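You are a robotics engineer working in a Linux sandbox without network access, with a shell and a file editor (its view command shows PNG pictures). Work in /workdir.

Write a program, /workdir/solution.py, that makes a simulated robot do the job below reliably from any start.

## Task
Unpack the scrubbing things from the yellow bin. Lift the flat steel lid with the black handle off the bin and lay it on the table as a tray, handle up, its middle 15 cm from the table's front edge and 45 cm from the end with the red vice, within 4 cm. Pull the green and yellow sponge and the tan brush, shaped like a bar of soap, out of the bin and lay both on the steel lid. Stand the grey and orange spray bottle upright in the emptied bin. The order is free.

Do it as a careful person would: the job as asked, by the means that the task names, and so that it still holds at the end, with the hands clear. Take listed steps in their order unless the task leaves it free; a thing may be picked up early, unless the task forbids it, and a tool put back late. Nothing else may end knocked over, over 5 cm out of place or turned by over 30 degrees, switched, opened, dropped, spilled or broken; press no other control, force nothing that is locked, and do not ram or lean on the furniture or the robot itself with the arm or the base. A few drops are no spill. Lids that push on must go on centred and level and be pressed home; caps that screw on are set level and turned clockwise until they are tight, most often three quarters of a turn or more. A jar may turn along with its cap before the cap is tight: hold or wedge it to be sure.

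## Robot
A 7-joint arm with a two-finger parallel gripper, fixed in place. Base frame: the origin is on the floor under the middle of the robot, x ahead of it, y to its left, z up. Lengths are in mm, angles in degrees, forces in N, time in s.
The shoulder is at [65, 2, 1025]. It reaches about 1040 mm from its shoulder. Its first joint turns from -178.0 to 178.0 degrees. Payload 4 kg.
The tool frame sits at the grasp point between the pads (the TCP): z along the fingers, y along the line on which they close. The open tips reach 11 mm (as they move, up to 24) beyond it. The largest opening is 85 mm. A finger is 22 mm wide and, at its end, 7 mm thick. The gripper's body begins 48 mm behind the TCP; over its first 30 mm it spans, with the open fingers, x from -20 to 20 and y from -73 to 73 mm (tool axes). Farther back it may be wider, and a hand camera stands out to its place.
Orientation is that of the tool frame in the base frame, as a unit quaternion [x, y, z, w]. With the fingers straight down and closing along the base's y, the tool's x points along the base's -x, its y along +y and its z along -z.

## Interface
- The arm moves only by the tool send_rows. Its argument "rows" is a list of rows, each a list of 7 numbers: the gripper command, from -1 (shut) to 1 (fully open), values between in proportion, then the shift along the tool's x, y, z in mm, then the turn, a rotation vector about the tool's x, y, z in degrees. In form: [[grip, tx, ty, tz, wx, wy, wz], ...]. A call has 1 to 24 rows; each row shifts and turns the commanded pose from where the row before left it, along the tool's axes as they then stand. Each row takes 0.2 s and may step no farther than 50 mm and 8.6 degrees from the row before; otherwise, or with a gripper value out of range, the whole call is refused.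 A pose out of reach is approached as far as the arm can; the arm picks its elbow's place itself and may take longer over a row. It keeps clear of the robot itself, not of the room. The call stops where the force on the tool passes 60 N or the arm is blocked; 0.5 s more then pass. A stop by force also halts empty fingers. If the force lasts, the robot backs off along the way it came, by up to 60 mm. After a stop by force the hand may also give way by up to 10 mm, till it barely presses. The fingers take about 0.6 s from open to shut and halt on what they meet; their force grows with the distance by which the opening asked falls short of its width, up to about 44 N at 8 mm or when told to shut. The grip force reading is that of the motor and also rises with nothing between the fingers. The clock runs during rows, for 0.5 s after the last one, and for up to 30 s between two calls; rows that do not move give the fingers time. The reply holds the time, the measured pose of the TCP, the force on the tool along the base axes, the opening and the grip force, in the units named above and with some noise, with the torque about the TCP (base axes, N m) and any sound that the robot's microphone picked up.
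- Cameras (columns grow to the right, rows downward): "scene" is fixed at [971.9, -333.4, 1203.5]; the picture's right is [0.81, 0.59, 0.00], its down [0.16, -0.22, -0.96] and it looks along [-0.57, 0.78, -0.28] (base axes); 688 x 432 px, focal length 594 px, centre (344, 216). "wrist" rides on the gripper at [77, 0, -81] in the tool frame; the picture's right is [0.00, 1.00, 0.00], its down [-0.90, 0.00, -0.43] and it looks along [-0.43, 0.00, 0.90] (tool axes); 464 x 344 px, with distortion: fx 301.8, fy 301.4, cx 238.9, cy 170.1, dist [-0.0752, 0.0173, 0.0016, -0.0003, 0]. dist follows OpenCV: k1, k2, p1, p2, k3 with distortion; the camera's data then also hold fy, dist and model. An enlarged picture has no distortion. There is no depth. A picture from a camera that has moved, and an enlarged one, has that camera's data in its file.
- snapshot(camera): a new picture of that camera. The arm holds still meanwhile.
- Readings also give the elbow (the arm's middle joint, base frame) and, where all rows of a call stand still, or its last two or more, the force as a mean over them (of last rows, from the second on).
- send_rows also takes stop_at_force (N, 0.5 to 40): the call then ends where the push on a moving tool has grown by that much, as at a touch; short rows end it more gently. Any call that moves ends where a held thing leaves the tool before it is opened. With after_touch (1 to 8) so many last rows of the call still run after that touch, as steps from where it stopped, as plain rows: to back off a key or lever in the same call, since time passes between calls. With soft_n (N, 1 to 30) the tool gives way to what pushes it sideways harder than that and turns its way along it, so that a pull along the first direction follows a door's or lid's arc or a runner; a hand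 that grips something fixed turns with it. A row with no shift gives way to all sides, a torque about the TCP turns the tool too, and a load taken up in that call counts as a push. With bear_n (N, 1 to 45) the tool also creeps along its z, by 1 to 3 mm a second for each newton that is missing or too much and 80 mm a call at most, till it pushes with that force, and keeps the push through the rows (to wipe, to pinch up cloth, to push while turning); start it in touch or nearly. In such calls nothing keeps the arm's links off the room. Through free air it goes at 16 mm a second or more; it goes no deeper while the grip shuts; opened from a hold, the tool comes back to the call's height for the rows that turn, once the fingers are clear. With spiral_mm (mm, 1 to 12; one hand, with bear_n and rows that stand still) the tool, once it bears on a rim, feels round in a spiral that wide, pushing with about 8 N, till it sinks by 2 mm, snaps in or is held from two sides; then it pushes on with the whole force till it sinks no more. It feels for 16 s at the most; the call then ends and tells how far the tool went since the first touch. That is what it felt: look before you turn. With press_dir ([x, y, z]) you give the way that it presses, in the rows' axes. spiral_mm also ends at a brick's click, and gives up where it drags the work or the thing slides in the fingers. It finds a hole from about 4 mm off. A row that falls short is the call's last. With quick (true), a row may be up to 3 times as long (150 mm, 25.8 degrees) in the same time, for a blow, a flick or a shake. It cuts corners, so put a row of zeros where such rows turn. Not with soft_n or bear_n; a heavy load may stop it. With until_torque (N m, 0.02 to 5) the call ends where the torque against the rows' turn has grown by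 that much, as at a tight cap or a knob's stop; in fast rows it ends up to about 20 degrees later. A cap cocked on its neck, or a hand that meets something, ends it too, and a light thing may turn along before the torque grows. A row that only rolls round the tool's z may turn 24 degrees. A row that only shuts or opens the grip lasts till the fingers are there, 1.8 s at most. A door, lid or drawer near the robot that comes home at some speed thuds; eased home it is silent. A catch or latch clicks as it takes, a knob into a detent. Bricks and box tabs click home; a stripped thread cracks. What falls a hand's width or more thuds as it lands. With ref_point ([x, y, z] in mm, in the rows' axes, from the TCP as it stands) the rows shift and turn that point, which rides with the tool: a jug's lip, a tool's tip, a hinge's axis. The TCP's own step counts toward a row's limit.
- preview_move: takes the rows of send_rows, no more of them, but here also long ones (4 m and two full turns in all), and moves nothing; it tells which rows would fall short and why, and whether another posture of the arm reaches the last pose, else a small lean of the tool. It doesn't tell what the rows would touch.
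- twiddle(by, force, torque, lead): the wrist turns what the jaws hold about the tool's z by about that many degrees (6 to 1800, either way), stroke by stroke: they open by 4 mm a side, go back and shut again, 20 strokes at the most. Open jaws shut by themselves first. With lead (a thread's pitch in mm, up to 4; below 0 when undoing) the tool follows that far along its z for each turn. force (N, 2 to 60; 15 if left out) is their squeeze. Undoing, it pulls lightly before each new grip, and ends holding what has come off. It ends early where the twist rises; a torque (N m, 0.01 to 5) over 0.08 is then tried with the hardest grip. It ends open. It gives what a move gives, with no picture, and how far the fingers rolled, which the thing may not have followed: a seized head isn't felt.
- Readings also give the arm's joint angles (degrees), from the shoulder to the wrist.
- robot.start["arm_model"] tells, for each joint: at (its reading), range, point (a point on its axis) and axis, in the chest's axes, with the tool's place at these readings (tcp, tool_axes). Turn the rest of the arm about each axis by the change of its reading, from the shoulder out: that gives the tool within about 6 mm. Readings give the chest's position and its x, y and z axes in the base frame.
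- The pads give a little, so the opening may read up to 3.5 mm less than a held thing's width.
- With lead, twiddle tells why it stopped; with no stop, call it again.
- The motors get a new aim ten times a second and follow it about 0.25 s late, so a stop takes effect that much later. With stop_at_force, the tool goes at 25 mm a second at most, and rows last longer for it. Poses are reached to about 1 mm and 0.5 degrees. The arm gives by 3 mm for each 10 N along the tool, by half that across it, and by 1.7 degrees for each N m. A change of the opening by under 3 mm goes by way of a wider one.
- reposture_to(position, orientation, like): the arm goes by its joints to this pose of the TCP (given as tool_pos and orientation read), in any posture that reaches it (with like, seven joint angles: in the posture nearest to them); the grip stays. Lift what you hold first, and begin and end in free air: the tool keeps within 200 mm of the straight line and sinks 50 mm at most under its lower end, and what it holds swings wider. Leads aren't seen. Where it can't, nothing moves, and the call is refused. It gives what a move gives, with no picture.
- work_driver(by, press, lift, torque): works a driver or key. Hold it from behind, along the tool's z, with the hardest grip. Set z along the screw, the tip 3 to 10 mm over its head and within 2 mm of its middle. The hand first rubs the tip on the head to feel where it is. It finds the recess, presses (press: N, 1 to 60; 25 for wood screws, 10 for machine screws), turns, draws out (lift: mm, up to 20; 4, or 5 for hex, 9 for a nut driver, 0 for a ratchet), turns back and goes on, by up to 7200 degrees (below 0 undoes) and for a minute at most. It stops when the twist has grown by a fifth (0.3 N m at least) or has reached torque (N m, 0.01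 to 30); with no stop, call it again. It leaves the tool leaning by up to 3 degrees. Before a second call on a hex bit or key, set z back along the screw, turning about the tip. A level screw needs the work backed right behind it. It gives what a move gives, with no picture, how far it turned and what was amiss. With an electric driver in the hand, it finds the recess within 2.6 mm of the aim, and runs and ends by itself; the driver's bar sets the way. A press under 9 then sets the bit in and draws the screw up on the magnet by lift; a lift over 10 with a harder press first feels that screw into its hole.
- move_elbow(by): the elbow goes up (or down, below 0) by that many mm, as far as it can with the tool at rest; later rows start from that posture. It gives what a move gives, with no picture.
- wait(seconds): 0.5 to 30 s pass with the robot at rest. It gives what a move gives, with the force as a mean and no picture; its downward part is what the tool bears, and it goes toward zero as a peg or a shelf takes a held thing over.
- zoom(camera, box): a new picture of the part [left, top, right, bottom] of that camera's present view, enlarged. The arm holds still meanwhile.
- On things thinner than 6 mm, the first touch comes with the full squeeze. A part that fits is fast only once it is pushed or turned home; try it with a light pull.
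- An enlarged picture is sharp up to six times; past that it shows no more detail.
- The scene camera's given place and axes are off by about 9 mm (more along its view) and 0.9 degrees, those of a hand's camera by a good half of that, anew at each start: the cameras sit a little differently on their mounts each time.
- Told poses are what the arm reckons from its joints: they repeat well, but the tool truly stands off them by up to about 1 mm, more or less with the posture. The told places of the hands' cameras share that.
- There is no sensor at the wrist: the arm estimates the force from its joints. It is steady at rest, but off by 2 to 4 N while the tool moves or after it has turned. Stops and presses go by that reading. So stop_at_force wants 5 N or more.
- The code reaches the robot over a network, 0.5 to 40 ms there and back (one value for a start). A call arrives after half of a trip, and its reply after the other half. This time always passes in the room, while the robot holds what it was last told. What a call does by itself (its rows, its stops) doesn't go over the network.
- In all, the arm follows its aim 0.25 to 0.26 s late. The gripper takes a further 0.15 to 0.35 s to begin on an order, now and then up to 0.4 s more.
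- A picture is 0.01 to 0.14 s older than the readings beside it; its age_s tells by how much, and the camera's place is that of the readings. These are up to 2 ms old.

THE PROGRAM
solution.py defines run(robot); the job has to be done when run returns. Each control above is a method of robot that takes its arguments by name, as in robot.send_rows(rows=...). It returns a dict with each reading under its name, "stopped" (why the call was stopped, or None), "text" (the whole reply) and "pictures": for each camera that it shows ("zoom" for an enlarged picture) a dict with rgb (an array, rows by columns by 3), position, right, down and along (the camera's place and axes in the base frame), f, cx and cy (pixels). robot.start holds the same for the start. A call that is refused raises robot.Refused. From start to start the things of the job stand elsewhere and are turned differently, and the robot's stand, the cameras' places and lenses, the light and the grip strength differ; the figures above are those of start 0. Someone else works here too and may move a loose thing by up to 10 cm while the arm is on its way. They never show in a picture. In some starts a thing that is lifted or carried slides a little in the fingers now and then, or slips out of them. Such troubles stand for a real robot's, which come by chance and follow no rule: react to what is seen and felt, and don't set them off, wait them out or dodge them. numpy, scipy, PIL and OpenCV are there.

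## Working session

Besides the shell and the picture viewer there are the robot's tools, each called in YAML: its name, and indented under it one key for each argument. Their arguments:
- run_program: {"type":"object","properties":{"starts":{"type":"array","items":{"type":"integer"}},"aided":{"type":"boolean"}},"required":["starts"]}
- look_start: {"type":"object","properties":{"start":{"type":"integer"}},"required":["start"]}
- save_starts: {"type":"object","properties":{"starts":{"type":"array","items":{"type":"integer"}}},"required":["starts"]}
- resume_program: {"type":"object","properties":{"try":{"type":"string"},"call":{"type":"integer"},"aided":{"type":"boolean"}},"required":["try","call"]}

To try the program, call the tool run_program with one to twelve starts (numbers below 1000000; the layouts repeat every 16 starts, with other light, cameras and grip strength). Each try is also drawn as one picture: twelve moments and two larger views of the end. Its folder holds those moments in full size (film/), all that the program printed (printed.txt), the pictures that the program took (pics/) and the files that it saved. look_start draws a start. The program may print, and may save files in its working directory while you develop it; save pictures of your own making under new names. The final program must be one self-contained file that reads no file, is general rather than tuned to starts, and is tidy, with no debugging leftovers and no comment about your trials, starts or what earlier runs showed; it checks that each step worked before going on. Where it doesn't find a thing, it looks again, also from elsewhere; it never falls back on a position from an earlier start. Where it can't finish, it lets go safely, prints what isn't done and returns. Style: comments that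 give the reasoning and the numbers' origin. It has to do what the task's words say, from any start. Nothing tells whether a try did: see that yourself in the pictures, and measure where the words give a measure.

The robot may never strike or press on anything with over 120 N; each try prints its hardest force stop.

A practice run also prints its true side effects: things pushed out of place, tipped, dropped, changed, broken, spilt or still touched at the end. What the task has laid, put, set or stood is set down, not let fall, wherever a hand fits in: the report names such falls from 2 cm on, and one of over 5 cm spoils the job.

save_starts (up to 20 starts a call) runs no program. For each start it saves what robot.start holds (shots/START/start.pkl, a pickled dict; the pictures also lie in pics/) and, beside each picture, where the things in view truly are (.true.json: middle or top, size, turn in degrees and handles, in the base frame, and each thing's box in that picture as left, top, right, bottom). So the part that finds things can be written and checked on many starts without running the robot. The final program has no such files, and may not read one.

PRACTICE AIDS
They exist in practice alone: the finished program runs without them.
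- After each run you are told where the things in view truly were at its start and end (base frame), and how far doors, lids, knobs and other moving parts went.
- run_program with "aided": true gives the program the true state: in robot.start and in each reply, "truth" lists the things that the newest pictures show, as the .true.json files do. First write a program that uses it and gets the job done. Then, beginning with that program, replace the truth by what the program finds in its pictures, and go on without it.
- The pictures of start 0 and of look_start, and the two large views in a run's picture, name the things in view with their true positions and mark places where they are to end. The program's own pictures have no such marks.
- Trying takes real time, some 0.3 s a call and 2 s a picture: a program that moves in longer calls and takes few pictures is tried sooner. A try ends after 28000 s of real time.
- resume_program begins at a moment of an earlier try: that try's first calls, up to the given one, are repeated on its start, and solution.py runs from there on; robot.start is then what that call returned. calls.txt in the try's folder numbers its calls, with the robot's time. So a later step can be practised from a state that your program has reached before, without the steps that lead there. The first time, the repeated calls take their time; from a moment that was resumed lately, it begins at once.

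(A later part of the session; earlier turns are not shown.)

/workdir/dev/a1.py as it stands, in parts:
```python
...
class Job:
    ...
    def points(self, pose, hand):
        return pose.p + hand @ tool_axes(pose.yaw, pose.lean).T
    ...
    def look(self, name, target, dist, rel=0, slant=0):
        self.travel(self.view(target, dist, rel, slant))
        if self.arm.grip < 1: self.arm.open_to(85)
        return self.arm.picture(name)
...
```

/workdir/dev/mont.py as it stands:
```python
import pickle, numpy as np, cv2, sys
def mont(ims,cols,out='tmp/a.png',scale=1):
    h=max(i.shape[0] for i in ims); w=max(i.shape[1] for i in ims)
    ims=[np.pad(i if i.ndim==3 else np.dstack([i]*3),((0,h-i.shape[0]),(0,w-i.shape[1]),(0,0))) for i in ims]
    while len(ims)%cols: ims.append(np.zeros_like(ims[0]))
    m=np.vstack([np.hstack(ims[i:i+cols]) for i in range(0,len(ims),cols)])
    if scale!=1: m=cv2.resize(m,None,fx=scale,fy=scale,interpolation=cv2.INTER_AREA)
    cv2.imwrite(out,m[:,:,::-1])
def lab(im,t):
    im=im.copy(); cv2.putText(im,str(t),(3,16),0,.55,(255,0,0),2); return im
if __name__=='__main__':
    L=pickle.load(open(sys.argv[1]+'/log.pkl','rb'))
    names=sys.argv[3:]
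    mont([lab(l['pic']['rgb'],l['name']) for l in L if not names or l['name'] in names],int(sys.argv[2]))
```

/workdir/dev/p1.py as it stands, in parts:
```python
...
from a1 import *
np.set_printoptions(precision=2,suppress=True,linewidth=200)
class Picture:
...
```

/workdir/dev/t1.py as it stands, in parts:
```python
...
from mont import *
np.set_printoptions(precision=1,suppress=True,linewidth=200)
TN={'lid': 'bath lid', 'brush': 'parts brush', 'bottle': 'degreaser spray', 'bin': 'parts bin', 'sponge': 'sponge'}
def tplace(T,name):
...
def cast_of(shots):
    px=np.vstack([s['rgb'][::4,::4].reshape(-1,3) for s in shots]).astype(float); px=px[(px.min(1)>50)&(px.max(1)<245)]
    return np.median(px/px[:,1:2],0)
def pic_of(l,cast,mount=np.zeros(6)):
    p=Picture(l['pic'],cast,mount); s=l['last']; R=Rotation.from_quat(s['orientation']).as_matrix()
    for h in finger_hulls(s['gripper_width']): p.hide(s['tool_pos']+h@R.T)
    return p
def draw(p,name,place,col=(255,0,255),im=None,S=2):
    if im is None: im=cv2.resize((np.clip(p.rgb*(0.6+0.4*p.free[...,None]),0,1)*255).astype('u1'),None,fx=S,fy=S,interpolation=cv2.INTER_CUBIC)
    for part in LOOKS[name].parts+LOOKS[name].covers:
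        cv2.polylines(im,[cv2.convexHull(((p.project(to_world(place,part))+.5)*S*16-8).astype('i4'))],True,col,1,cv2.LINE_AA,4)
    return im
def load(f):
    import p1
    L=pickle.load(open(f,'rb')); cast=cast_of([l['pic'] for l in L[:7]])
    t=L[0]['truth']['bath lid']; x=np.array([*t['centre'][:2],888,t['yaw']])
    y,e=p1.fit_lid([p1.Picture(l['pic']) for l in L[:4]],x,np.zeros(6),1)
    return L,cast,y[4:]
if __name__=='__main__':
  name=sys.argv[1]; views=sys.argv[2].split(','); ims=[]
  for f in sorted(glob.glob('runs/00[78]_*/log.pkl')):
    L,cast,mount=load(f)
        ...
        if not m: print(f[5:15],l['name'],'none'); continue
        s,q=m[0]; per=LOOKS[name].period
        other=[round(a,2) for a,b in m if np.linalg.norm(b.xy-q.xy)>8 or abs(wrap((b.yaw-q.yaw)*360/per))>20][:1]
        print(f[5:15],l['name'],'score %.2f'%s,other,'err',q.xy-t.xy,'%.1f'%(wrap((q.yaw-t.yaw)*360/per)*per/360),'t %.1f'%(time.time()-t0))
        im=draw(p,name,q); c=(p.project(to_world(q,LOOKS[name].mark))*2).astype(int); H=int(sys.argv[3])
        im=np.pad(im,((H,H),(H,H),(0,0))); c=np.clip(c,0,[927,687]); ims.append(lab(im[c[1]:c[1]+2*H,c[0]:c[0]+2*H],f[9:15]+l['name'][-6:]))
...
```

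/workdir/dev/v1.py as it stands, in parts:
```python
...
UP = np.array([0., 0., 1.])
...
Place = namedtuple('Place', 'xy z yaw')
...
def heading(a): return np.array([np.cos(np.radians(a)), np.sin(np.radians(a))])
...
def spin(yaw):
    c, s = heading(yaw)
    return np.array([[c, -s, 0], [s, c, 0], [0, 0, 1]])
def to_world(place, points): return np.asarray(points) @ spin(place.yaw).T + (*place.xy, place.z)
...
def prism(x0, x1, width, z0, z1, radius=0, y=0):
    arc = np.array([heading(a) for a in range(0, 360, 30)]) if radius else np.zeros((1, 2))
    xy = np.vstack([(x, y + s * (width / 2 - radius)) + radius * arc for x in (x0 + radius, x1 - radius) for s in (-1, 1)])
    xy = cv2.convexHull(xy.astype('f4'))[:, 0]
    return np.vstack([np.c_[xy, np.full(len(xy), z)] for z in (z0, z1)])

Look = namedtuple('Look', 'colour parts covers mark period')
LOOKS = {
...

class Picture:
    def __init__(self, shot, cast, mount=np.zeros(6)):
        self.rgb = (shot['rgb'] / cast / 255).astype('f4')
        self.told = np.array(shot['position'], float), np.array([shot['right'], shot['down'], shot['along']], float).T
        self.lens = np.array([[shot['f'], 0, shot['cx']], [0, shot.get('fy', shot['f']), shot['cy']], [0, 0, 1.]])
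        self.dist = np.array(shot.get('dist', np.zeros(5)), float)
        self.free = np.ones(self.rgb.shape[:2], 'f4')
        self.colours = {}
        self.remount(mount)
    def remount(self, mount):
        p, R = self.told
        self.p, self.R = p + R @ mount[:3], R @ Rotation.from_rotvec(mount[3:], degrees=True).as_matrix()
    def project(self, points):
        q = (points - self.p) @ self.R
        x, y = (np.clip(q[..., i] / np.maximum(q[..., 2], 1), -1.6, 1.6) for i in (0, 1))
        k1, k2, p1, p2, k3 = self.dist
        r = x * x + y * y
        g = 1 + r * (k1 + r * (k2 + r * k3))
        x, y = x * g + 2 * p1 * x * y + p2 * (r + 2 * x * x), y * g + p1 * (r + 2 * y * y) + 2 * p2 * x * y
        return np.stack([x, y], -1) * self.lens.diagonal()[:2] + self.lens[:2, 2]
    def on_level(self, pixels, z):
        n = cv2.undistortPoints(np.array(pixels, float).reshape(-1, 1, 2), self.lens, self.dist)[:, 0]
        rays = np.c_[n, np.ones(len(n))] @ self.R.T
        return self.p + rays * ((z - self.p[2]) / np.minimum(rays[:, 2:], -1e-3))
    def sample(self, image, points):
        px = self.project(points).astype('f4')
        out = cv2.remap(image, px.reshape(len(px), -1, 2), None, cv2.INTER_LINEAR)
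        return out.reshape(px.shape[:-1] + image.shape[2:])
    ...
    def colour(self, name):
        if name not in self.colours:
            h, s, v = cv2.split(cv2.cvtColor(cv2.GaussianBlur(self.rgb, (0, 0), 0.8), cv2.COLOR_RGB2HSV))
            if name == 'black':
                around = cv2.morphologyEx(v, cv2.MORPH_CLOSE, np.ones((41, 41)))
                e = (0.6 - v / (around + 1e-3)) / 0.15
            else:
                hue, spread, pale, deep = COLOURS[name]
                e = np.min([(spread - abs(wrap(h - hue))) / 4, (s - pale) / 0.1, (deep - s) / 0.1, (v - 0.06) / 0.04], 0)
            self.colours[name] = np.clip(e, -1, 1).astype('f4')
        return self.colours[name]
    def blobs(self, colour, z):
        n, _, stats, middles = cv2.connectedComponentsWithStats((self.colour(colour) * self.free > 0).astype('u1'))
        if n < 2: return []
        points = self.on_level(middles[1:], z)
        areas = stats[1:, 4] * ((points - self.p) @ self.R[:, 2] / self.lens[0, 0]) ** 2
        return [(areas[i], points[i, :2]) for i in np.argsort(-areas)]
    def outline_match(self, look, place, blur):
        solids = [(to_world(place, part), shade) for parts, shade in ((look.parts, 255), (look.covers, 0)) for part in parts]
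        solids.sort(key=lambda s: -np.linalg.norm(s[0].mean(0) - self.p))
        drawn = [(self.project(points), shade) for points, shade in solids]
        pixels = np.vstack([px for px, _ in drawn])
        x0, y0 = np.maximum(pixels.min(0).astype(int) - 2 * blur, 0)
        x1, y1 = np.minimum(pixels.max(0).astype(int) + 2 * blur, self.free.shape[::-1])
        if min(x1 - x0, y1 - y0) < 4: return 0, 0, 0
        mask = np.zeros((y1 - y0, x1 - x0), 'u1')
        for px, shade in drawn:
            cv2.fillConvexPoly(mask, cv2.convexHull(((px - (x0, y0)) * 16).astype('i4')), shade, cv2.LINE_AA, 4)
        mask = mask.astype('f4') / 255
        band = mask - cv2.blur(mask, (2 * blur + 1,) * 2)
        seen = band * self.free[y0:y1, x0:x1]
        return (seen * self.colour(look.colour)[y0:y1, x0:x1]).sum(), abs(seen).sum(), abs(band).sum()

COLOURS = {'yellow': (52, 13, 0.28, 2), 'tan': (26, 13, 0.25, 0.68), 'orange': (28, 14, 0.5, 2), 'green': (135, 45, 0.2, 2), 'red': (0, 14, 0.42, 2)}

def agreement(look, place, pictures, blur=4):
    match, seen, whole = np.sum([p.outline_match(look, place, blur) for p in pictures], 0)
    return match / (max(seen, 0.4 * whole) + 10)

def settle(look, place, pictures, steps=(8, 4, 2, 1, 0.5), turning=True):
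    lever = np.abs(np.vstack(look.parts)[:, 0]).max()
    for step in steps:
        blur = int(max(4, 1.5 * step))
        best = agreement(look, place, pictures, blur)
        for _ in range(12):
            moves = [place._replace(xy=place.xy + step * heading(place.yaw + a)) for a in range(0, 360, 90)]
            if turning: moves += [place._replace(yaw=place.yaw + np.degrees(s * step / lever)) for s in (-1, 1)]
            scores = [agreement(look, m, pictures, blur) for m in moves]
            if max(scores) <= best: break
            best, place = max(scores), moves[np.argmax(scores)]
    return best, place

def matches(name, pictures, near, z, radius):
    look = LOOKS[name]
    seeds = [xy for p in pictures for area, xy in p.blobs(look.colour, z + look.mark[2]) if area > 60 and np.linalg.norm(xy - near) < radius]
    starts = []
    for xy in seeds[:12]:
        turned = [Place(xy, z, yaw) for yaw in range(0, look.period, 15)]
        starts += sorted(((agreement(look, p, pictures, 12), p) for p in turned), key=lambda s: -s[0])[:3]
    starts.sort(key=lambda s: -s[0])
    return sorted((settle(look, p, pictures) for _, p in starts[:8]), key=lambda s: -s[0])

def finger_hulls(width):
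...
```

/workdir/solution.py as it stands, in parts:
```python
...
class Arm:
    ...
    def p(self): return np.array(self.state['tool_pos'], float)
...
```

View /workdir/tmp/a.png

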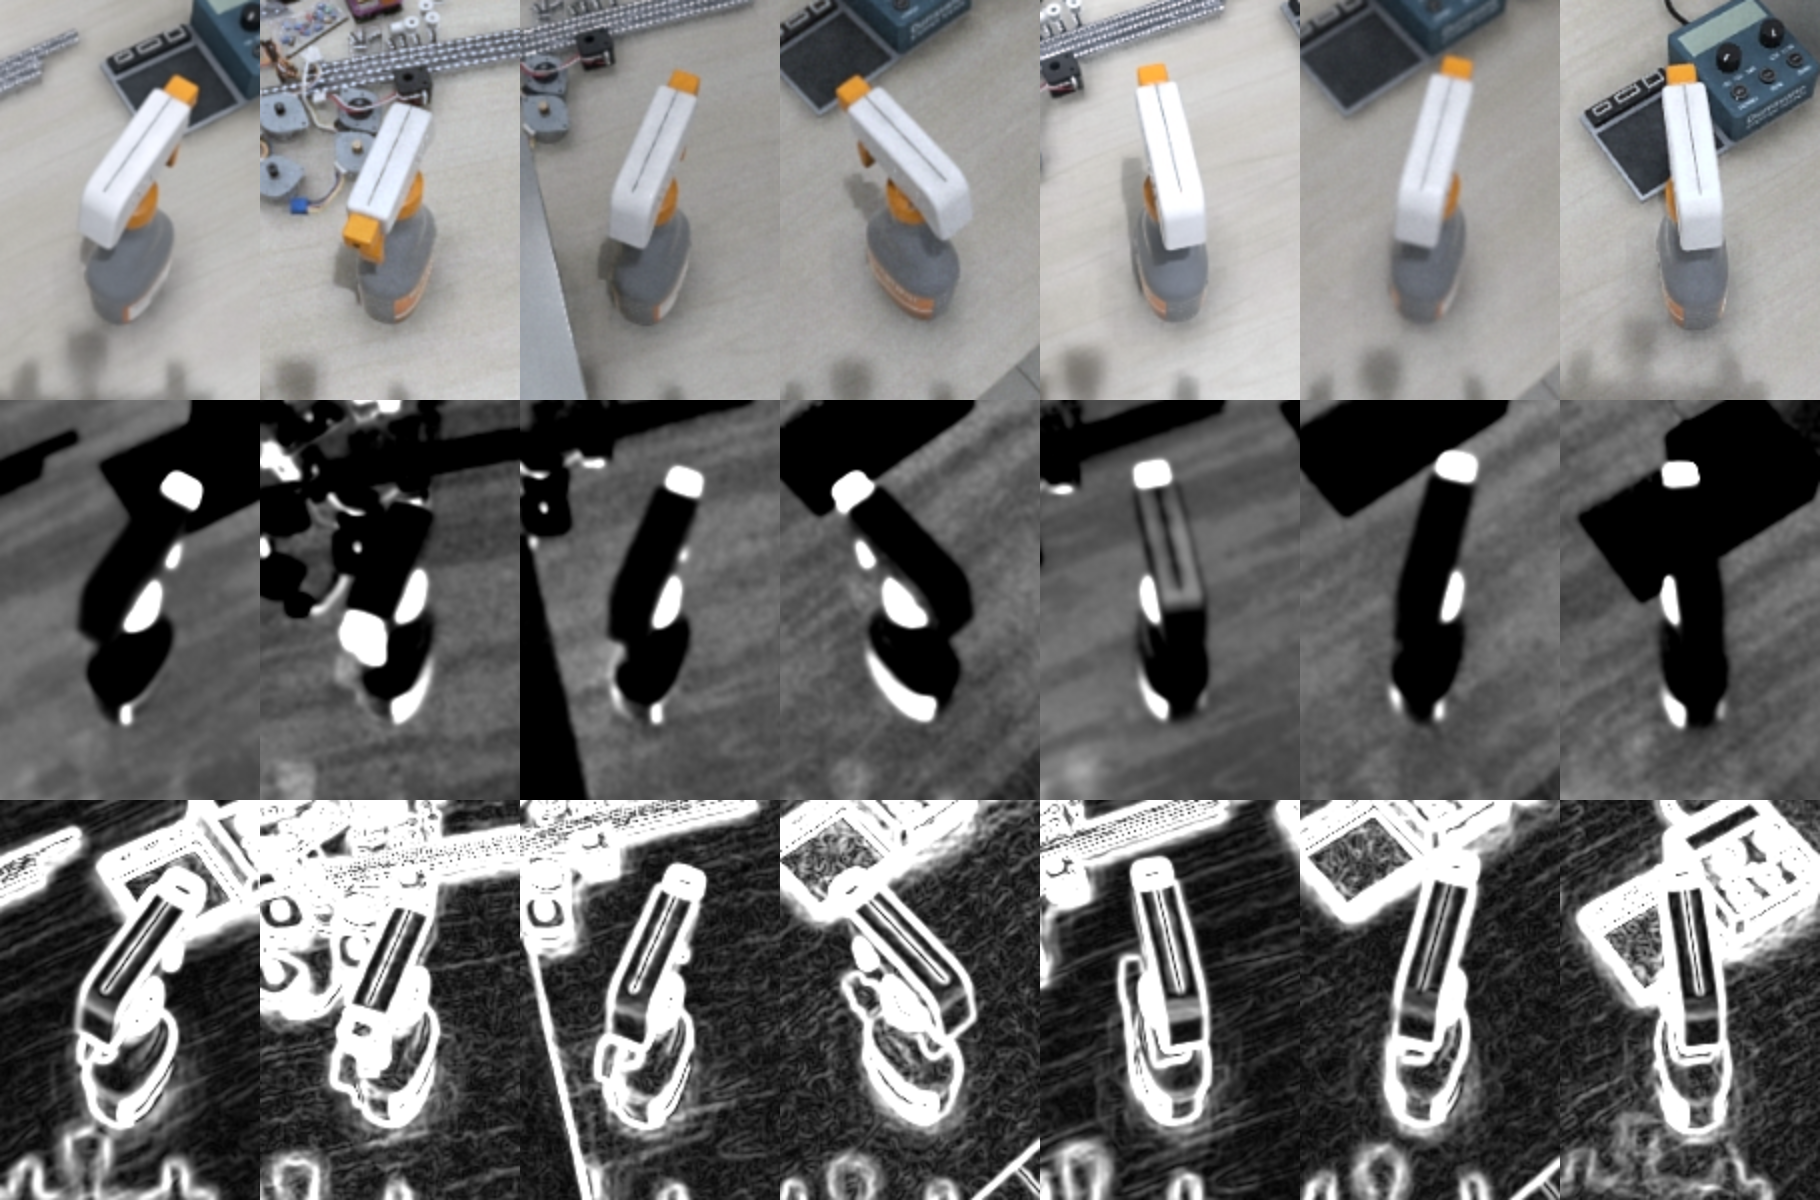

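```bash
cd /workdir; python3 - <<'E'
import re
s=open('dev/v1.py').read()
a=s.index("Look = namedtuple"); b=s.index("class Picture")
s=s[:a]+'''Look = namedtuple('Look', 'parts marks period')
LOOKS = {
    'lid': Look([('black', prism(-38, 38, 10, 21, 31, 4)), ('black', prism(-43, -33, 10, 3, 26, 4)), ('black', prism(33, 43, 10, 3, 26, 4))], [(0, 22)], 180),
    'bin': Look([('yellow', p) for p in (prism(-113, 114, 142, 0, 69), prism(-117, -101, 146, 69, 125), prism(-117, 116, 4, 69, 125, y=71), prism(-117, 116, 4, 69, 125, y=-71))], [(0, 100)], 360),
    'brush': Look([('tan', prism(-47.5, 47.5, 36, 20, 32, 12))], [(0, 28)], 180),
    'sponge': Look([('green', prism(-45, 45, 60, 25, 31, 8))], [(0, 28)], 180),
    'bottle': Look([('orange', prism(-17, 17, 34, 163, 183, 16)), ('orange', prism(42, 56, 17, 203, 221)), ('orange', prism(35, 43, 10, 160, 196)),
                   ('white', np.vstack([prism(-38, 30, 24, 195, 212, 3), prism(-28, 42, 24, 203, 224, 3)])),
                   ('grey', np.vstack([prism(-41, 41, 51, 73, 88, 25), prism(-14, 14, 28, 140, 145, 13)]))], [(49, 215), (0, 173)], 360),
}

'''+s[b:]
s=s.replace("""            else:
                hue, spread""","""            elif name in ('white', 'grey'):
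                r, _, b = cv2.split(cv2.GaussianBlur(self.rgb, (0, 0), 1.2))
                cool = np.maximum(((b - r) / (v + 0.02) - 0.04) / 0.03, self.glare)
                bright = (v / np.percentile(v, 70) - 0.82) / 0.1
                e = np.minimum(cool, bright if name == 'white' else np.minimum(-bright, bright + 6))
            else:
                hue, spread""")
s=s.replace("        self.free = np.ones(","        self.glare = (shot['rgb'].min(2) - 240.) / 8\n        self.free = np.ones(")
a=s.index("    def outline_match"); b=s.index("COLOURS = {")
s=s[:a]+'''    def outline_match(self, look, place, blur):
        colours = sorted({colour for colour, _ in look.parts})
        solids = [(colour, to_world(place, points)) for colour, points in look.parts]
        solids.sort(key=lambda s: -np.linalg.norm(s[1].mean(0) - self.p))
        drawn = [(colour, self.project(points)) for colour, points in solids]
        pixels = np.vstack([px for _, px in drawn])
        x0, y0 = np.maximum(pixels.min(0).astype(int) - 2 * blur, 0)
        x1, y1 = np.minimum(pixels.max(0).astype(int) + 2 * blur, self.free.shape[::-1])
        if min(x1 - x0, y1 - y0) < 4: return np.zeros(3)
        hulls = [(colour, cv2.convexHull(((px - (x0, y0)) * 16).astype('i4'))) for colour, px in drawn]
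        total = np.zeros(3)
        for wanted in colours:
            mask = np.zeros((y1 - y0, x1 - x0), 'u1')
            for colour, hull in hulls:
                cv2.fillConvexPoly(mask, hull, 255 * (colour == wanted), cv2.LINE_AA, 4)
            mask = mask.astype('f4') / 255
            band = mask - cv2.blur(mask, (2 * blur + 1,) * 2)
            seen = band * self.free[y0:y1, x0:x1]
            total += (seen * self.colour(wanted)[y0:y1, x0:x1]).sum(), abs(seen).sum(), abs(band).sum()
        return total

'''+s[b:]
s=s.replace("np.abs(np.vstack(look.parts)[:, 0]).max()","max(abs(points[:, 0]).max() for _, points in look.parts)")
a=s.index("    seeds = [xy"); b=s.index("    starts.sort(")
s=s[:a]+'''    starts = []
    for x, height in look.marks:
        seeds = [xy for p in pictures for area, xy in p.blobs(look.parts[0][0], z + height) if area > 60 and np.linalg.norm(xy - near) < radius]
        for xy in seeds[:12]:
            turned = [Place(xy - x * heading(yaw), z, yaw) for yaw in range(0, look.period, 15)]
            starts += sorted(((agreement(look, p, pictures, 12), p) for p in turned), key=lambda s: -s[0])[:3]
'''+s[b:]
open('dev/v1.py','w').write(s)
s=open('dev/t1.py').read()
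s=s.replace("for part in LOOKS[name].parts+LOOKS[name].covers:","for _,part in LOOKS[name].parts:")
s=s.replace("to_world(q,LOOKS[name].mark)","to_world(q,(0,0,LOOKS[name].marks[-1][1]))")
s=s.replace("    return np.median(px/px[:,1:2],0)","    px=px/px[:,1:2]; w=px[:,0]-px[:,2]\n    return np.median(px[w>np.median(w)],0)")
s=s.replace("[round(a,2) for","[round(float(a),2) for")
open('dev/t1.py','w').write(s)
E
python3 dev/t1.py bottle bottle0,look_bottle,final,hover_bottle 130 24
```

```text
007_start0 bottle0 score 0.46 [0.35] err [-5.13  0.89] 1.0 t 0.7
007_start0 look_bottle score 0.43 [0.31] err [-4.46 -0.  ] 1.2 t 0.8
007_start0 hover_bottle score 0.39 [0.23] err [-1.16  0.85] -0.7 t 0.6
007_start0 final score 0.27 [0.1] err [-4.38 -3.61] -2.0 t 0.5
008_start1 bottle0 score 0.39 [0.27] err [3.3  1.41] 3.3 t 0.7
008_start1 look_bottle score 0.36 [0.25] err [3.55 1.39] 2.3 t 0.9
008_start1 look_bottle score 0.36 [0.24] err [3.62 1.22] 2.3 t 0.9
008_start1 look_bottle score 0.37 [0.25] err [3.34 1.42] 2.3 t 0.9
008_start1 final score 0.39 [0.28] err [ 3.81 -8.34] -5.2 t 0.5
008_start2 bottle0 score 0.50 [0.36] err [-4.06 -0.31] 1.8 t 0.7
008_start2 look_bottle score 0.43 [0.33] err [-1.45  0.73] 1.8 t 0.9
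008_start2 hover_bottle score 0.26 [0.14] err [3.61 2.09] -0.4 t 0.5
008_start2 look_bottle score 0.43 [0.33] err [-1.25  1.65] 1.8 t 0.9
008_start2 hover_bottle score 0.17 [0.15] err [ 4.81 -3.92] 7.4 t 0.5
008_start2 final score 0.27 [0.1] err [-4.28 -0.13] 1.3 t 0.3
008_start3 bottle0 score 0.41 [0.31] err [-0.97 -2.18] -2.2 t 0.7
008_start3 look_bottle score 0.40 [0.29] err [1.85 0.3 ] -2.2 t 0.8
008_start3 hover_bottle score 0.29 [0.15] err [1.35 1.62] 1.0 t 0.6
008_start3 final score 0.25 [0.07] err [-2.99 -2.06] 0.0 t 0.6
008_start4 bottle0 score 0.34 [0.08] err [-4.56 -2.24] 2.7 t 0.4
008_start4 look_bottle score 0.33 [0.2] err [-5.34 -1.55] 2.0 t 0.7
008_start4 hover_bottle score 0.23 [0.09] err [ 0.55 -1.79] 2.1 t 0.5
008_start4 final score 0.24 [0.1] err [3.13 0.99] 2.8 t 0.6
008_start5 bottle0 score 0.44 [0.03] err [-3.56  1.16] -0.2 t 0.4
008_start5 look_bottle score 0.41 [0.05] err [1.58 0.21] -0.7 t 0.7
008_start5 hover_bottle score 0.41 [0.25] err [1.81 1.28] -2.7 t 0.6
008_start5 final score 0.29 [0.1] err [ 1.46 -1.  ] 1.8 t 0.6
008_start6 bottle0 score 0.50 [0.11] err [-5.88 -1.88] 0.6 t 0.4
008_start6 look_bottle score 0.47 [0.12] err [0.38 0.06] 0.4 t 0.7
008_start6 hover_bottle score 0.41 [0.17] err [ 1.73 -0.39] 0.7 t 0.3
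008_start6 final score 0.28 [0.12] err [-2.22 -3.81] -1.7 t 0.3
```

View /workdir/tmp/a.png

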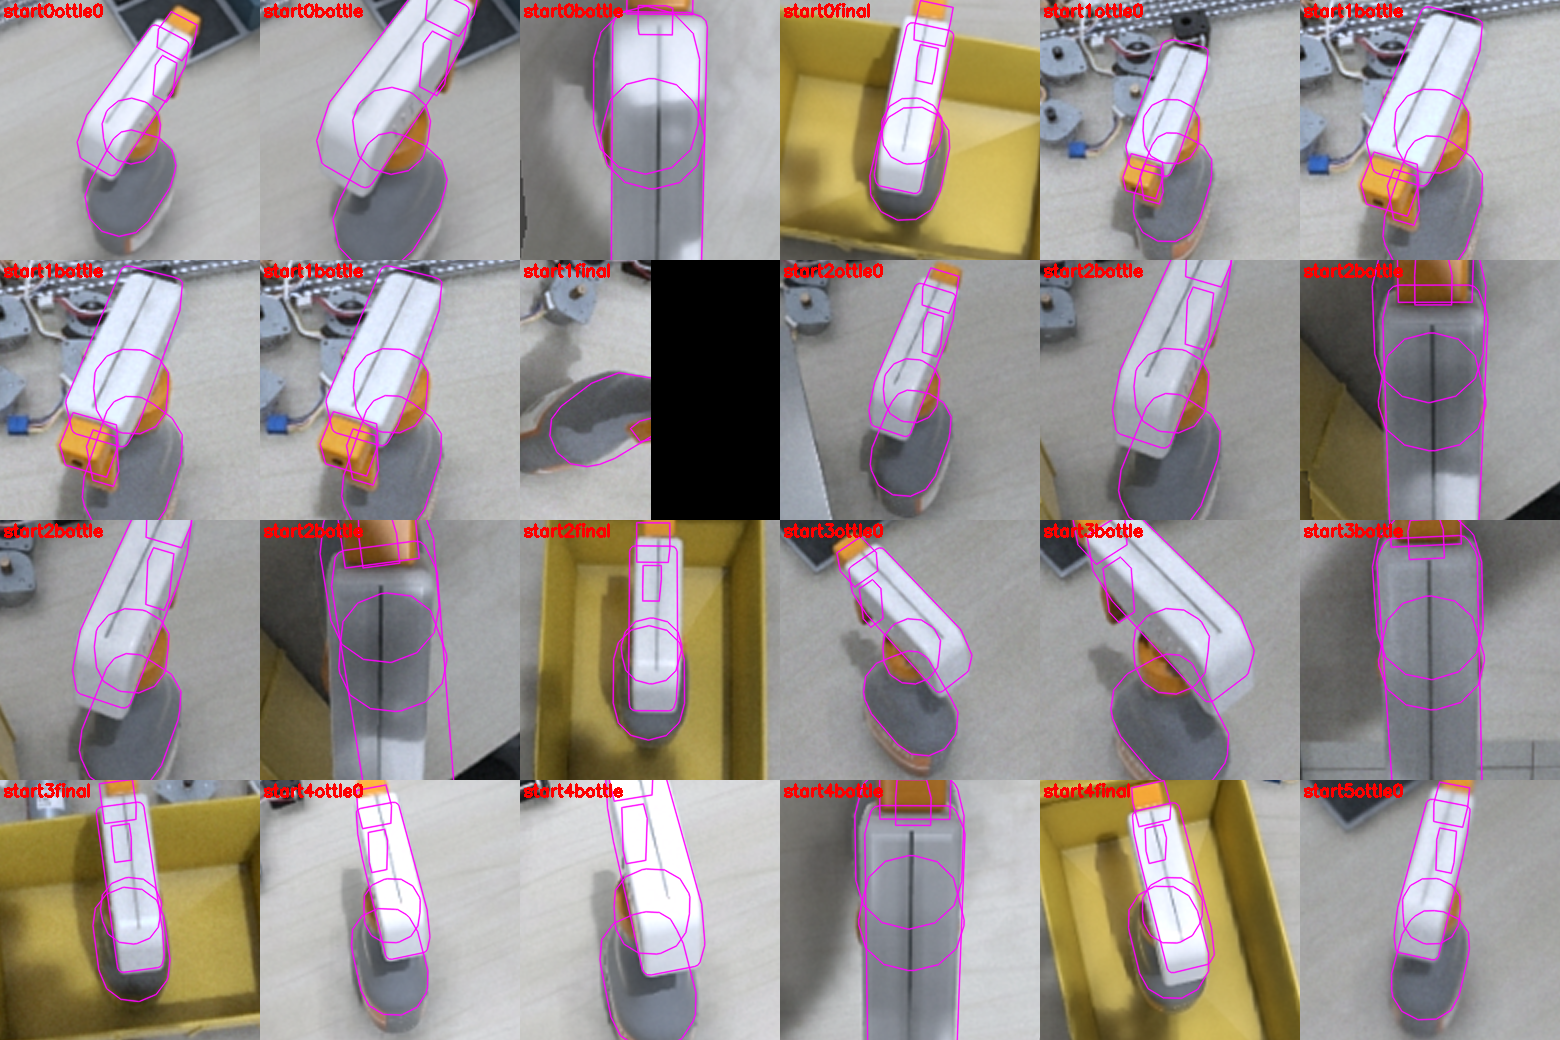

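```bash
cd /workdir; cat > tmp/w.py <<'E'
import sys; sys.path.insert(0,'dev')
from t1 import *
ims=[]
cols=sys.argv[2].split(',')
for f in sorted(glob.glob('runs/00[78]_*/log.pkl'))[::2]:
    L,cast,mount=load(f)
    for n in sys.argv[1].split(','):
        l=[l for l in L if l['name']==n]
        if not l: continue
        p=pic_of(l[0],cast,mount)
        ims+=[(np.clip(p.rgb,0,1)*255).astype('u1'),(np.dstack([p.colour(c) for c in cols])*127+128).astype('u1')]
mont(ims,6,scale=0.66)
E
python3 tmp/w.py look_bottle,hover_bottle,final orange,white,grey
```

```text
(no output)
```

View /workdir/tmp/a.png

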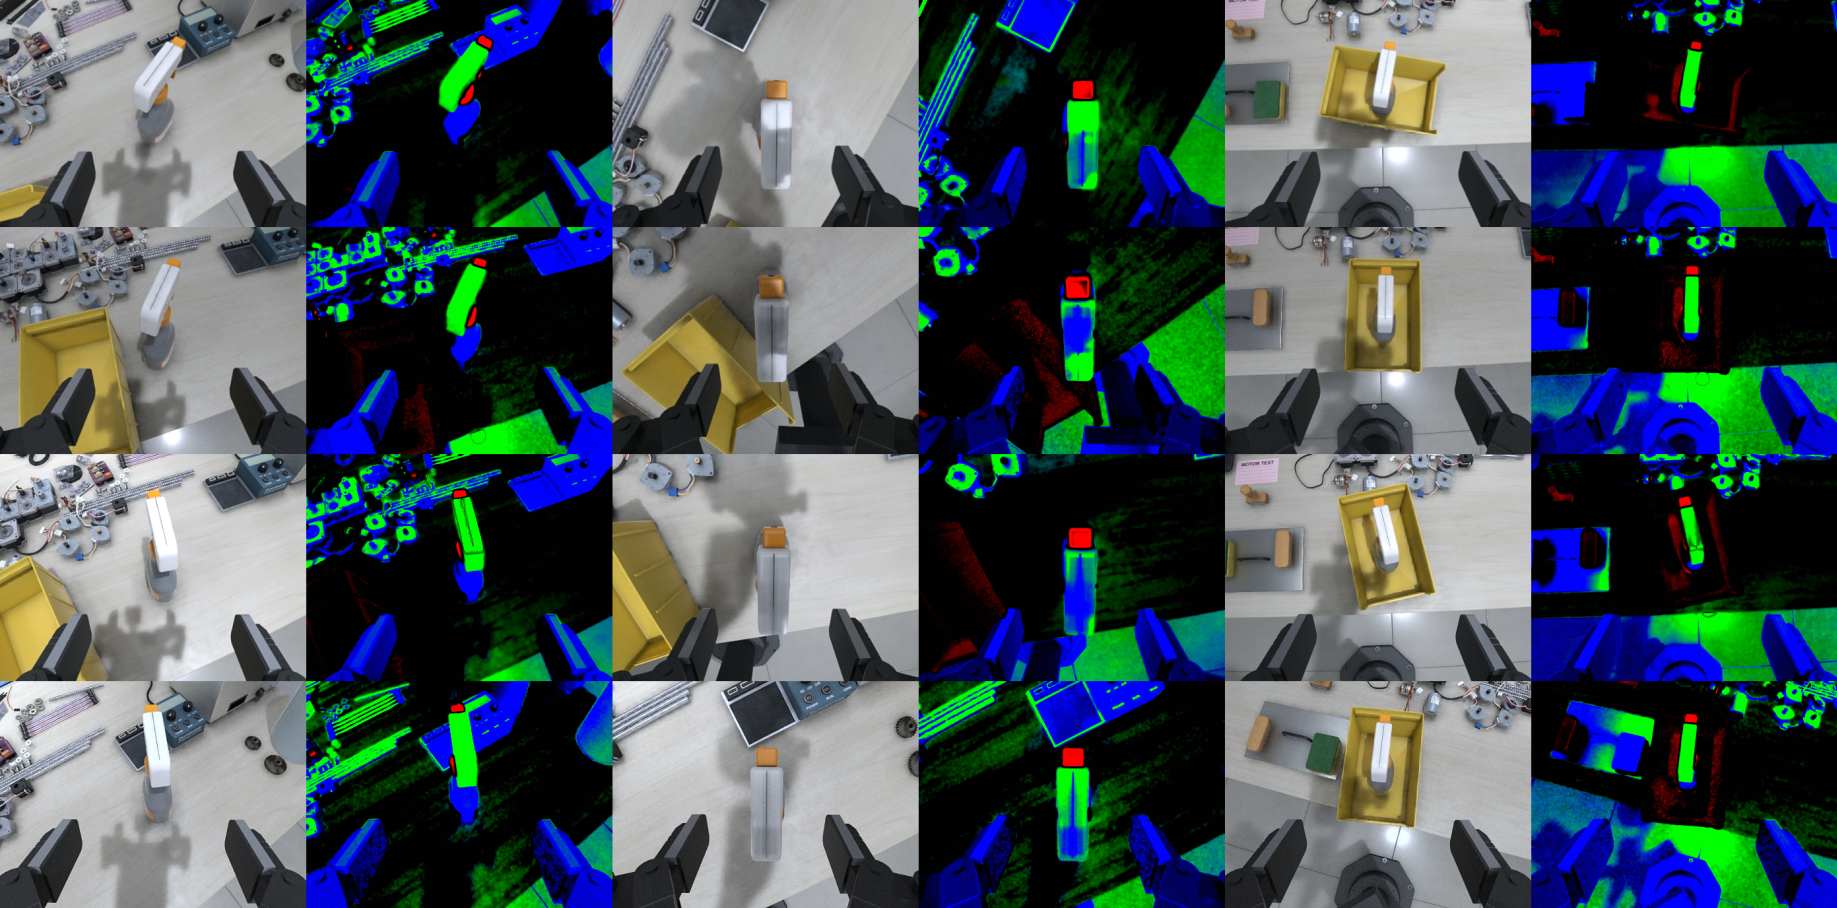

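```bash
cd /workdir; python3 - <<'E'
s=open('dev/v1.py').read()
s=s.replace("""                bright = (v / np.percentile(v, 70) - 0.82) / 0.1
                e = np.minimum(cool, bright if name == 'white' else np.minimum(-bright, bright + 6))""","""                light = v / np.percentile(v, 70)
                e = np.minimum(cool, (light - 0.58 if name == 'white' else 0.3 - abs(light - 0.52)) / 0.1)""")
s=s.replace("blur = int(max(4, 1.5 * step))","blur = int(max(6, 1.5 * step))")
s+='''
def plate_rim(place, grow=0):
    a, b = np.arange(-123, 124, 6.), np.arange(-78, 79, 6.)
    points = [(x, s * (84 + grow), 3) for s in (-1, 1) for x in a] + [(s * (131 + grow), y, 3) for s in (-1, 1) for y in b]
    normals = [(0, s, 0) for s in (-1, 1) for _ in a] + [(s, 0, 0) for s in (-1, 1) for _ in b]
    return to_world(place, points), np.array(normals) @ spin(place.yaw).T

def rim_edges(picture, place, reach):
    points, normals = plate_rim(place)
    across = np.arange(-reach - 1, reach + 1.1, 0.5)
    line = points[:, None] + across[:, None] * normals[:, None]
    tones = sum(picture.sample(picture.rgb, line + k * np.cross(UP, normals)[:, None]) for k in (-2, 0, 2)) / 3
    jumps = np.linalg.norm(tones[:, 4:] - tones[:, :-4], axis=2)
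    best = jumps.argmax(1)
    visible = picture.sample(picture.free, line).min(1) > 0.99
    found = visible & (jumps.max(1) > 0.025) & (best > 0) & (best < jumps.shape[1] - 1)
    return picture.project(line[np.arange(len(line)), best + 2])[found], found, visible.sum()

def fit_plate(pictures, place, mount=None):
    x = np.r_[place.xy, place.yaw, 0, [] if mount is None else mount]
    def misses(x):
        points, normals = plate_rim(Place(x[:2], place.z, x[2]), x[3])
        out = []
        for picture, (pixels, found, _) in zip(pictures, edges):
            if mount is not None: picture.remount(x[4:])
            if found.any(): out += list(((picture.on_level(pixels, place.z + 3) - points[found]) * normals[found]).sum(1))
        return np.array(out)
    for reach in (12, 6, 3):
        edges = [rim_edges(p, Place(x[:2], place.z, x[2]), reach) for p in pictures]
        x0 = np.r_[x[:3], np.zeros(len(x) - 3)]
        spread = np.array([10, 10, 5, 0.3, 2.5, 2.5, 2.5, 0.25, 0.25, 0.25])[:len(x)]
        x = least_squares(lambda x: np.r_[misses(x), (x - x0) / spread * 0.2], x, loss='cauchy', f_scale=reach / 6).x
        close = (abs(misses(x)) < 1.5).sum()
    return close / max(sum(e[2] for e in edges), 60), Place(x[:2], place.z, x[2]), x[4:], x[3]
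'''
open('dev/v1.py','w').write(s)
s=open('dev/t1.py').read()
a=s.index("    import p1"); b=s.index("if __name__")
s=s[:a]+'''    L=pickle.load(open(f,'rb')); cast=cast_of([l['pic'] for l in L[:7]])
    t=tplace(L[0]['truth'],'lid')
    ps=[pic_of(l,cast) for l in L[:4]+L[7:8]]
    sup,q,mount,grow=fit_plate(ps,t,np.zeros(6))
    if verbose: print(f,'support %.2f'%sup,q.xy-t.xy,round(q.yaw-t.yaw,1),mount,round(grow,2))
    return L,cast,mount
'''+s[b:]
s=s.replace("def load(f):","def load(f,verbose=False):").replace("precision=1","precision=2")
s=s.replace("    L,cast,mount=load(f)\n    for l in L:","    L,cast,mount=load(f,name=='lid')\n    for l in L:")
s=s.replace("        s,q=m[0]; per","        if name=='lid':\n            print('      handle',round(float(m[0][0]),2),m[0][1].xy-t.xy,end=' '); m=sorted([fit_plate([p],q)[:2] for _,q in m[:4]],key=lambda s:-s[0])\n        s,q=m[0]; per")
open('dev/t1.py','w').write(s)
E
python3 dev/t1.py lid cal0,cal2,look_tray,hover_lid 200 12; python3 dev/t1.py bottle bottle0,look_bottle,final,hover_bottle 130 24
```

```text
runs/007_start0/log.pkl support 0.96 [-0.35 -1.17] -1.2 [-7.92 -2.03 -2.5  -0.43  0.73  1.07] -0.33
      handle 0.51 [ 2.18 -1.18] 007_start0 cal0 score 0.99 [0.35] err [-0.45 -1.27] -1.2 t 0.5
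      handle 0.43 [ 54.46 155.59] 007_start0 cal2 score 0.86 [0.17] err [ 0.31 -0.87] -1.2 t 0.6
      handle 0.43 [ 6.99 -5.06] 007_start0 hover_lid score 1.00 [0.1] err [-0.85  2.03] -1.4 t 0.5
      handle 0.59 [ 2.35 -2.95] 007_start0 look_tray score 0.99 [0.04] err [-0.7  -1.91] -0.9 t 0.6
      handle 0.59 [ 1.48 -2.53] 007_start0 look_tray score 0.98 [0.08] err [-1.12 -2.02] -0.9 t 0.5
      handle 0.59 [ 1.6 -3.1] 007_start0 look_tray score 0.85 [0.25] err [-1.07 -1.83] -0.9 t 0.6
runs/008_start1/log.pkl support 0.86 [1.78 0.35] 1.2 [ 5.34 -5.37  4.17 -0.52  0.21 -1.63] -1.37
      handle 0.57 [-170.75 -170.32] 008_start1 cal0 score 0.93 [0.21] err [1.9  0.34] 1.1 t 0.7
      handle 0.48 [2.95 4.04] 008_start1 cal2 score 0.84 [0.38] err [3.4  2.38] 0.9 t 0.6
      handle 0.38 [1.31 1.23] 008_start1 hover_lid score 0.85 [0.3] err [1.5  0.23] 1.6 t 0.5
      handle 0.57 [-0.73  3.01] 008_start1 look_tray score 1.00 [0.27] err [1.61 0.17] 1.5 t 0.6
      handle 0.57 [-0.07  2.51] 008_start1 look_tray score 0.90 [0.17] err [-2.73  4.44] 1.4 t 0.7
runs/008_start2/log.pkl support 0.94 [-1.26 -0.41] 0.3 [-7.53  2.57 -2.38 -0.29  0.56  0.34] -1.06
      handle 0.54 [-2.75 -3.11] 008_start2 cal0 score 0.99 [0.22] err [-1.01 -0.5 ] 0.3 t 0.6
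      handle 0.52 [1.65 0.18] 008_start2 cal2 score 0.86 [0.23] err [-0.12  0.06] 0.1 t 0.5
      handle 0.39 [-1.73  0.51] 008_start2 hover_lid score 0.90 [0.17] err [-3.66  0.24] 0.2 t 0.5
      handle 0.58 [ 0.47 -2.02] 008_start2 look_tray score 1.00 [0.11] err [-1.19 -0.81] -0.1 t 0.4
      handle 0.59 [ 1.09 -1.74] 008_start2 look_tray score 0.90 [0.13] err [-1.07 -0.43] -0.2 t 0.5
runs/008_start3/log.pkl support 0.91 [ 0.74 -0.45] -1.5 [ 0.05  3.57  0.01 -0.09 -0.52  1.79] -0.53
      handle 0.52 [104.27  19.19] 008_start3 cal0 score 1.00 [0.27] err [ 0.79 -0.44] -1.5 t 0.4
      handle 0.42 [-4.53 -1.47] 008_start3 cal2 score 0.88 [0.33] err [1.39 0.79] -1.5 t 0.4
      handle 0.41 [ 0.96 -1.27] 008_start3 hover_lid score 0.85 [0.33] err [ 2.53 -2.88] -1.9 t 0.4
      handle 0.58 [ 3.31 -2.78] 008_start3 look_tray score 1.00 [0.32] err [ 0.69 -0.88] -1.6 t 0.3
      handle 0.59 [ 2.23 -1.68] 008_start3 look_tray score 0.88 [0.31] err [ 0.74 -0.65] -1.6 t 0.4
runs/008_start4/log.pkl support 0.91 [ 0.31 -0.15] -0.9 [-3.21 -6.29  3.05 -0.62 -0.29  0.5 ] -1.24
      handle 0.56 [-0.48 -3.15] 008_start4 cal0 score 0.98 [0.19] err [ 0.26 -0.17] -0.9 t 0.4
      handle 0.49 [1.62 1.09] 008_start4 cal2 score 0.83 [0.34] err [1.92 1.65] -0.8 t 0.4
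      handle 0.35 [-2.8   0.44] 008_start4 hover_lid score 0.90 [0.18] err [-2.38 -1.39] -1.0 t 0.4
      handle 0.6 [ 2.52 -0.87] 008_start4 look_tray score 0.98 [0.12] err [-0.26  0.05] -0.8 t 0.4
      handle 0.59 [ 2.38 -0.26] 008_start4 look_tray score 0.86 [0.29] err [-0.02  0.22] -0.8 t 0.4
runs/008_start5/log.pkl support 0.85 [0.97 2.85] -2.5 [-14.31  -5.79  10.3   -0.21   0.29   2.42] -0.48
      handle 0.47 [3.25 4.61] 008_start5 cal0 score 1.00 [0.16] err [0.83 3.16] -2.5 t 0.4
      handle 0.43 [ 74.64 169.42] 008_start5 cal2 score 0.83 [0.45] err [2.56 4.77] -2.6 t 0.5
      handle 0.37 [12.6  -2.79] 008_start5 hover_lid score 0.92 [0.38] err [2.32 1.3 ] -2.7 t 0.3
      handle 0.55 [0.9  1.89] 008_start5 look_tray score 1.00 [0.11] err [-1.28  2.99] -2.0 t 0.3
      handle 0.56 [0.75 2.16] 008_start5 look_tray score 0.87 [0.13] err [-1.19  3.11] -2.0 t 0.4
runs/008_start6/log.pkl support 0.93 [-0.86 -0.66] 1.6 [ 2.4   5.73  5.91 -0.5   0.38 -1.71] -1.41
      handle 0.6 [-2.7  -2.56] 008_start6 cal0 score 1.00 [0.17] err [-0.79 -0.61] 1.6 t 0.3
      handle 0.55 [-0.48  1.75] 008_start6 cal2 score 0.88 [0.33] err [0.01 1.1 ] 1.7 t 0.4
      handle 0.38 [-1.28 -0.26] 008_start6 hover_lid score 0.85 [0.12] err [-1.46 -2.39] 1.5 t 0.3
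      handle 0.58 [-2.18  1.19] 008_start6 look_tray score 1.00 [0.16] err [-0.32 -0.18] 1.9 t 0.5
      handle 0.56 [-2.68  0.98] 008_start6 look_tray score 0.97 [0.73] err [-0.04 -0.35] 1.9 t 0.6
007_start0 bottle0 score 0.51 [0.39] err [-4.05  0.86] 0.5 t 0.7
007_start0 look_bottle score 0.48 [0.35] err [-2.93  0.13] -0.0 t 0.6
007_start0 hover_bottle score 0.45 [0.31] err [-0.33  1.5 ] -0.7 t 0.5
007_start0 final score 0.32 [0.12] err [-3.57 -3.74] -1.0 t 0.4
008_start1 bottle0 score 0.44 [0.17] err [3.74 2.66] 5.0 t 0.5
008_start1 look_bottle score 0.39 [0.21] err [4.21 2.35] 3.8 t 0.7
008_start1 look_bottle score 0.39 [0.21] err [3.92 2.24] 3.8 t 0.8
008_start1 look_bottle score 0.39 [0.29] err [3.89 2.56] 4.3 t 0.6
008_start1 final score 0.46 [0.1] err [8.37 4.14] -4.3 t 0.3
008_start2 bottle0 score 0.53 [0.37] err [-4.53  0.51] 1.8 t 0.5
008_start2 look_bottle score 0.48 [0.33] err [-3.18  1.16] 1.8 t 0.8
008_start2 hover_bottle score 0.28 [0.18] err [-0.77  3.93] -0.4 t 0.4
008_start2 look_bottle score 0.48 [0.33] err [-2.82  2.23] 2.0 t 0.5
008_start2 hover_bottle score 0.27 [0.19] err [-1.29  2.98] 0.1 t 0.5
008_start2 final score 0.32 [0.13] err [-1.49  1.35] -0.6 t 0.4
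008_start3 bottle0 score 0.49 [0.35] err [-2.01 -2.67] -3.7 t 0.9
008_start3 look_bottle score 0.46 [0.31] err [-1.32 -0.99] -3.6 t 1.2
008_start3 hover_bottle score 0.36 [0.2] err [-0.69 -0.78] -2.0 t 0.7
008_start3 final score 0.33 [0.1] err [-1.69 -3.04] -0.3 t 0.8
008_start4 bottle0 score 0.42 [0.11] err [-2.92 -1.34] -2.0 t 0.6
008_start4 look_bottle score 0.40 [0.1] err [-3.25 -0.28] -2.6 t 0.8
008_start4 hover_bottle score 0.30 [0.18] err [-3.57 -0.14] 0.6 t 0.7
008_start4 final score 0.26 [0.11] err [ 1.32 -1.25] 0.2 t 0.9
008_start5 bottle0 score 0.50 [0.13] err [-0.31  2.32] -0.9 t 0.7
008_start5 look_bottle score 0.47 [0.09] err [3.32 1.95] -1.2 t 0.9
008_start5 hover_bottle score 0.40 [0.3] err [2.86 4.42] -2.4 t 0.6
008_start5 final score 0.31 [0.12] err [-0.39  1.17] 1.1 t 0.5
008_start6 bottle0 score 0.52 [0.15] err [-4.37 -1.4 ] 1.1 t 0.4
008_start6 look_bottle score 0.46 [0.13] err [-3.74 -0.96] 0.6 t 0.6
008_start6 hover_bottle score 0.37 [0.19] err [ 0.52 -1.83] 3.1 t 0.4
008_start6 final score 0.32 [0.12] err [-2.91 -2.72] 1.4 t 0.4
```

```bash
cd /workdir; python3 - <<'E'
s=open('dev/v1.py').read()
a=s.index("        x0 = np.r_[x[:3]"); b=s.index("        close = ")
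s=s[:a]+'''        x0 = np.r_[x[:3], np.zeros(len(x) - 3)]
        spread = np.array([20, 20, 10, 1, 3, 3, 4, 0.3, 0.3, 0.3])[:len(x)]
        soft = reach / 4
        x = least_squares(lambda x: np.r_[soft * np.tanh(misses(x) / soft) / WGT, (x - x0) / spread], x).x
'''+s[b:]
s+="WGT = float(__import__('os').environ.get('WGT', 2))\n"
open('dev/v1.py','w').write(s)
E
cat > tmp/c.py <<'E'
import sys; sys.path.insert(0,'dev')
from t1 import *
for f in sorted(glob.glob('runs/00[78]_*/log.pkl')):
    L,cast,mount=load(f,True)
E
for w in 1 2 4; do WGT=$w python3 tmp/c.py; echo; done
```

```text
runs/007_start0/log.pkl support 0.94 [-0.32 -1.12] -0.5 [-5.59 -1.34 -2.07 -0.33  0.5   0.27] -0.47
runs/008_start1/log.pkl support 0.84 [1.66 0.3 ] -0.3 [ 5.74 -3.73  3.99 -0.31 -0.05 -0.16] -1.35
runs/008_start2/log.pkl support 0.92 [-1.23 -0.6 ] 0.5 [-6.35  2.87 -2.55 -0.26  0.45  0.11] -1.05
runs/008_start3/log.pkl support 0.93 [ 0.69 -0.45] 0.1 [-0.04  3.57  0.82 -0.09 -0.29  0.22] -0.73
runs/008_start4/log.pkl support 0.90 [ 0.33 -0.09] -0.4 [-3.04 -4.59  2.85 -0.38 -0.25 -0.01] -1.16
runs/008_start5/log.pkl support 0.78 [0.7  3.09] -0.3 [-11.3   -5.12   6.93  -0.24   0.13   0.12] 0.34
runs/008_start6/log.pkl support 0.93 [-0.92 -0.69] -0.0 [ 2.79  5.99  5.53 -0.48  0.07 -0.11] -1.29

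runs/007_start0/log.pkl support 0.94 [-0.39 -1.02] -0.3 [-3.05 -0.32 -2.32 -0.19  0.17  0.08] -0.4
runs/008_start1/log.pkl support 0.83 [1.67 0.33] -0.3 [ 4.99 -2.49  2.98 -0.16  0.04 -0.06] -1.03
runs/008_start2/log.pkl support 0.92 [-1.07 -0.65] 0.6 [-4.47  2.82 -2.79 -0.26  0.2   0.05] -0.99
runs/008_start3/log.pkl support 0.92 [ 0.73 -0.48] 0.3 [-0.57  3.26  0.55 -0.14 -0.19  0.03] -0.65
runs/008_start4/log.pkl support 0.92 [0.42 0.01] -0.4 [-3.   -2.77  1.73 -0.14 -0.26 -0.03] -0.82
runs/008_start5/log.pkl support 0.76 [0.39 2.48] -0.3 [-7.7  -3.29  4.34 -0.12 -0.31 -0.01] 0.88
runs/008_start6/log.pkl support 0.93 [-0.89 -0.6 ] -0.1 [ 2.46  6.23  4.54 -0.46  0.1  -0.01] -1.0

runs/007_start0/log.pkl support 0.92 [-0.37 -1.04] -0.3 [-1.73  0.34 -2.17 -0.09 -0.01  0.01] -0.43
runs/008_start1/log.pkl support 0.84 [1.99 1.03] -0.3 [ 3.75 -1.03  0.24  0.05  0.18  0.01] -0.36
runs/008_start2/log.pkl support 0.91 [-1.02 -0.55] 0.6 [-2.73  2.86 -2.99 -0.23 -0.03  0.  ] -0.85
runs/008_start3/log.pkl support 0.92 [ 0.87 -0.36] 0.4 [-1.01  2.91 -0.3  -0.17 -0.12 -0.  ] -0.44
runs/008_start4/log.pkl support 0.91 [ 0.56 -0.05] -0.4 [-3.03 -1.43  0.34  0.02 -0.23 -0.03] -0.43
runs/008_start5/log.pkl support 0.71 [ 0.1  -4.55] -0.2 [-3.6   1.01  5.13 -0.21 -0.25 -0.01] 0.89
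runs/008_start6/log.pkl support 0.93 [-0.87 -0.54] -0.1 [ 2.23  6.35  2.75 -0.47  0.13  0.01] -0.55
```

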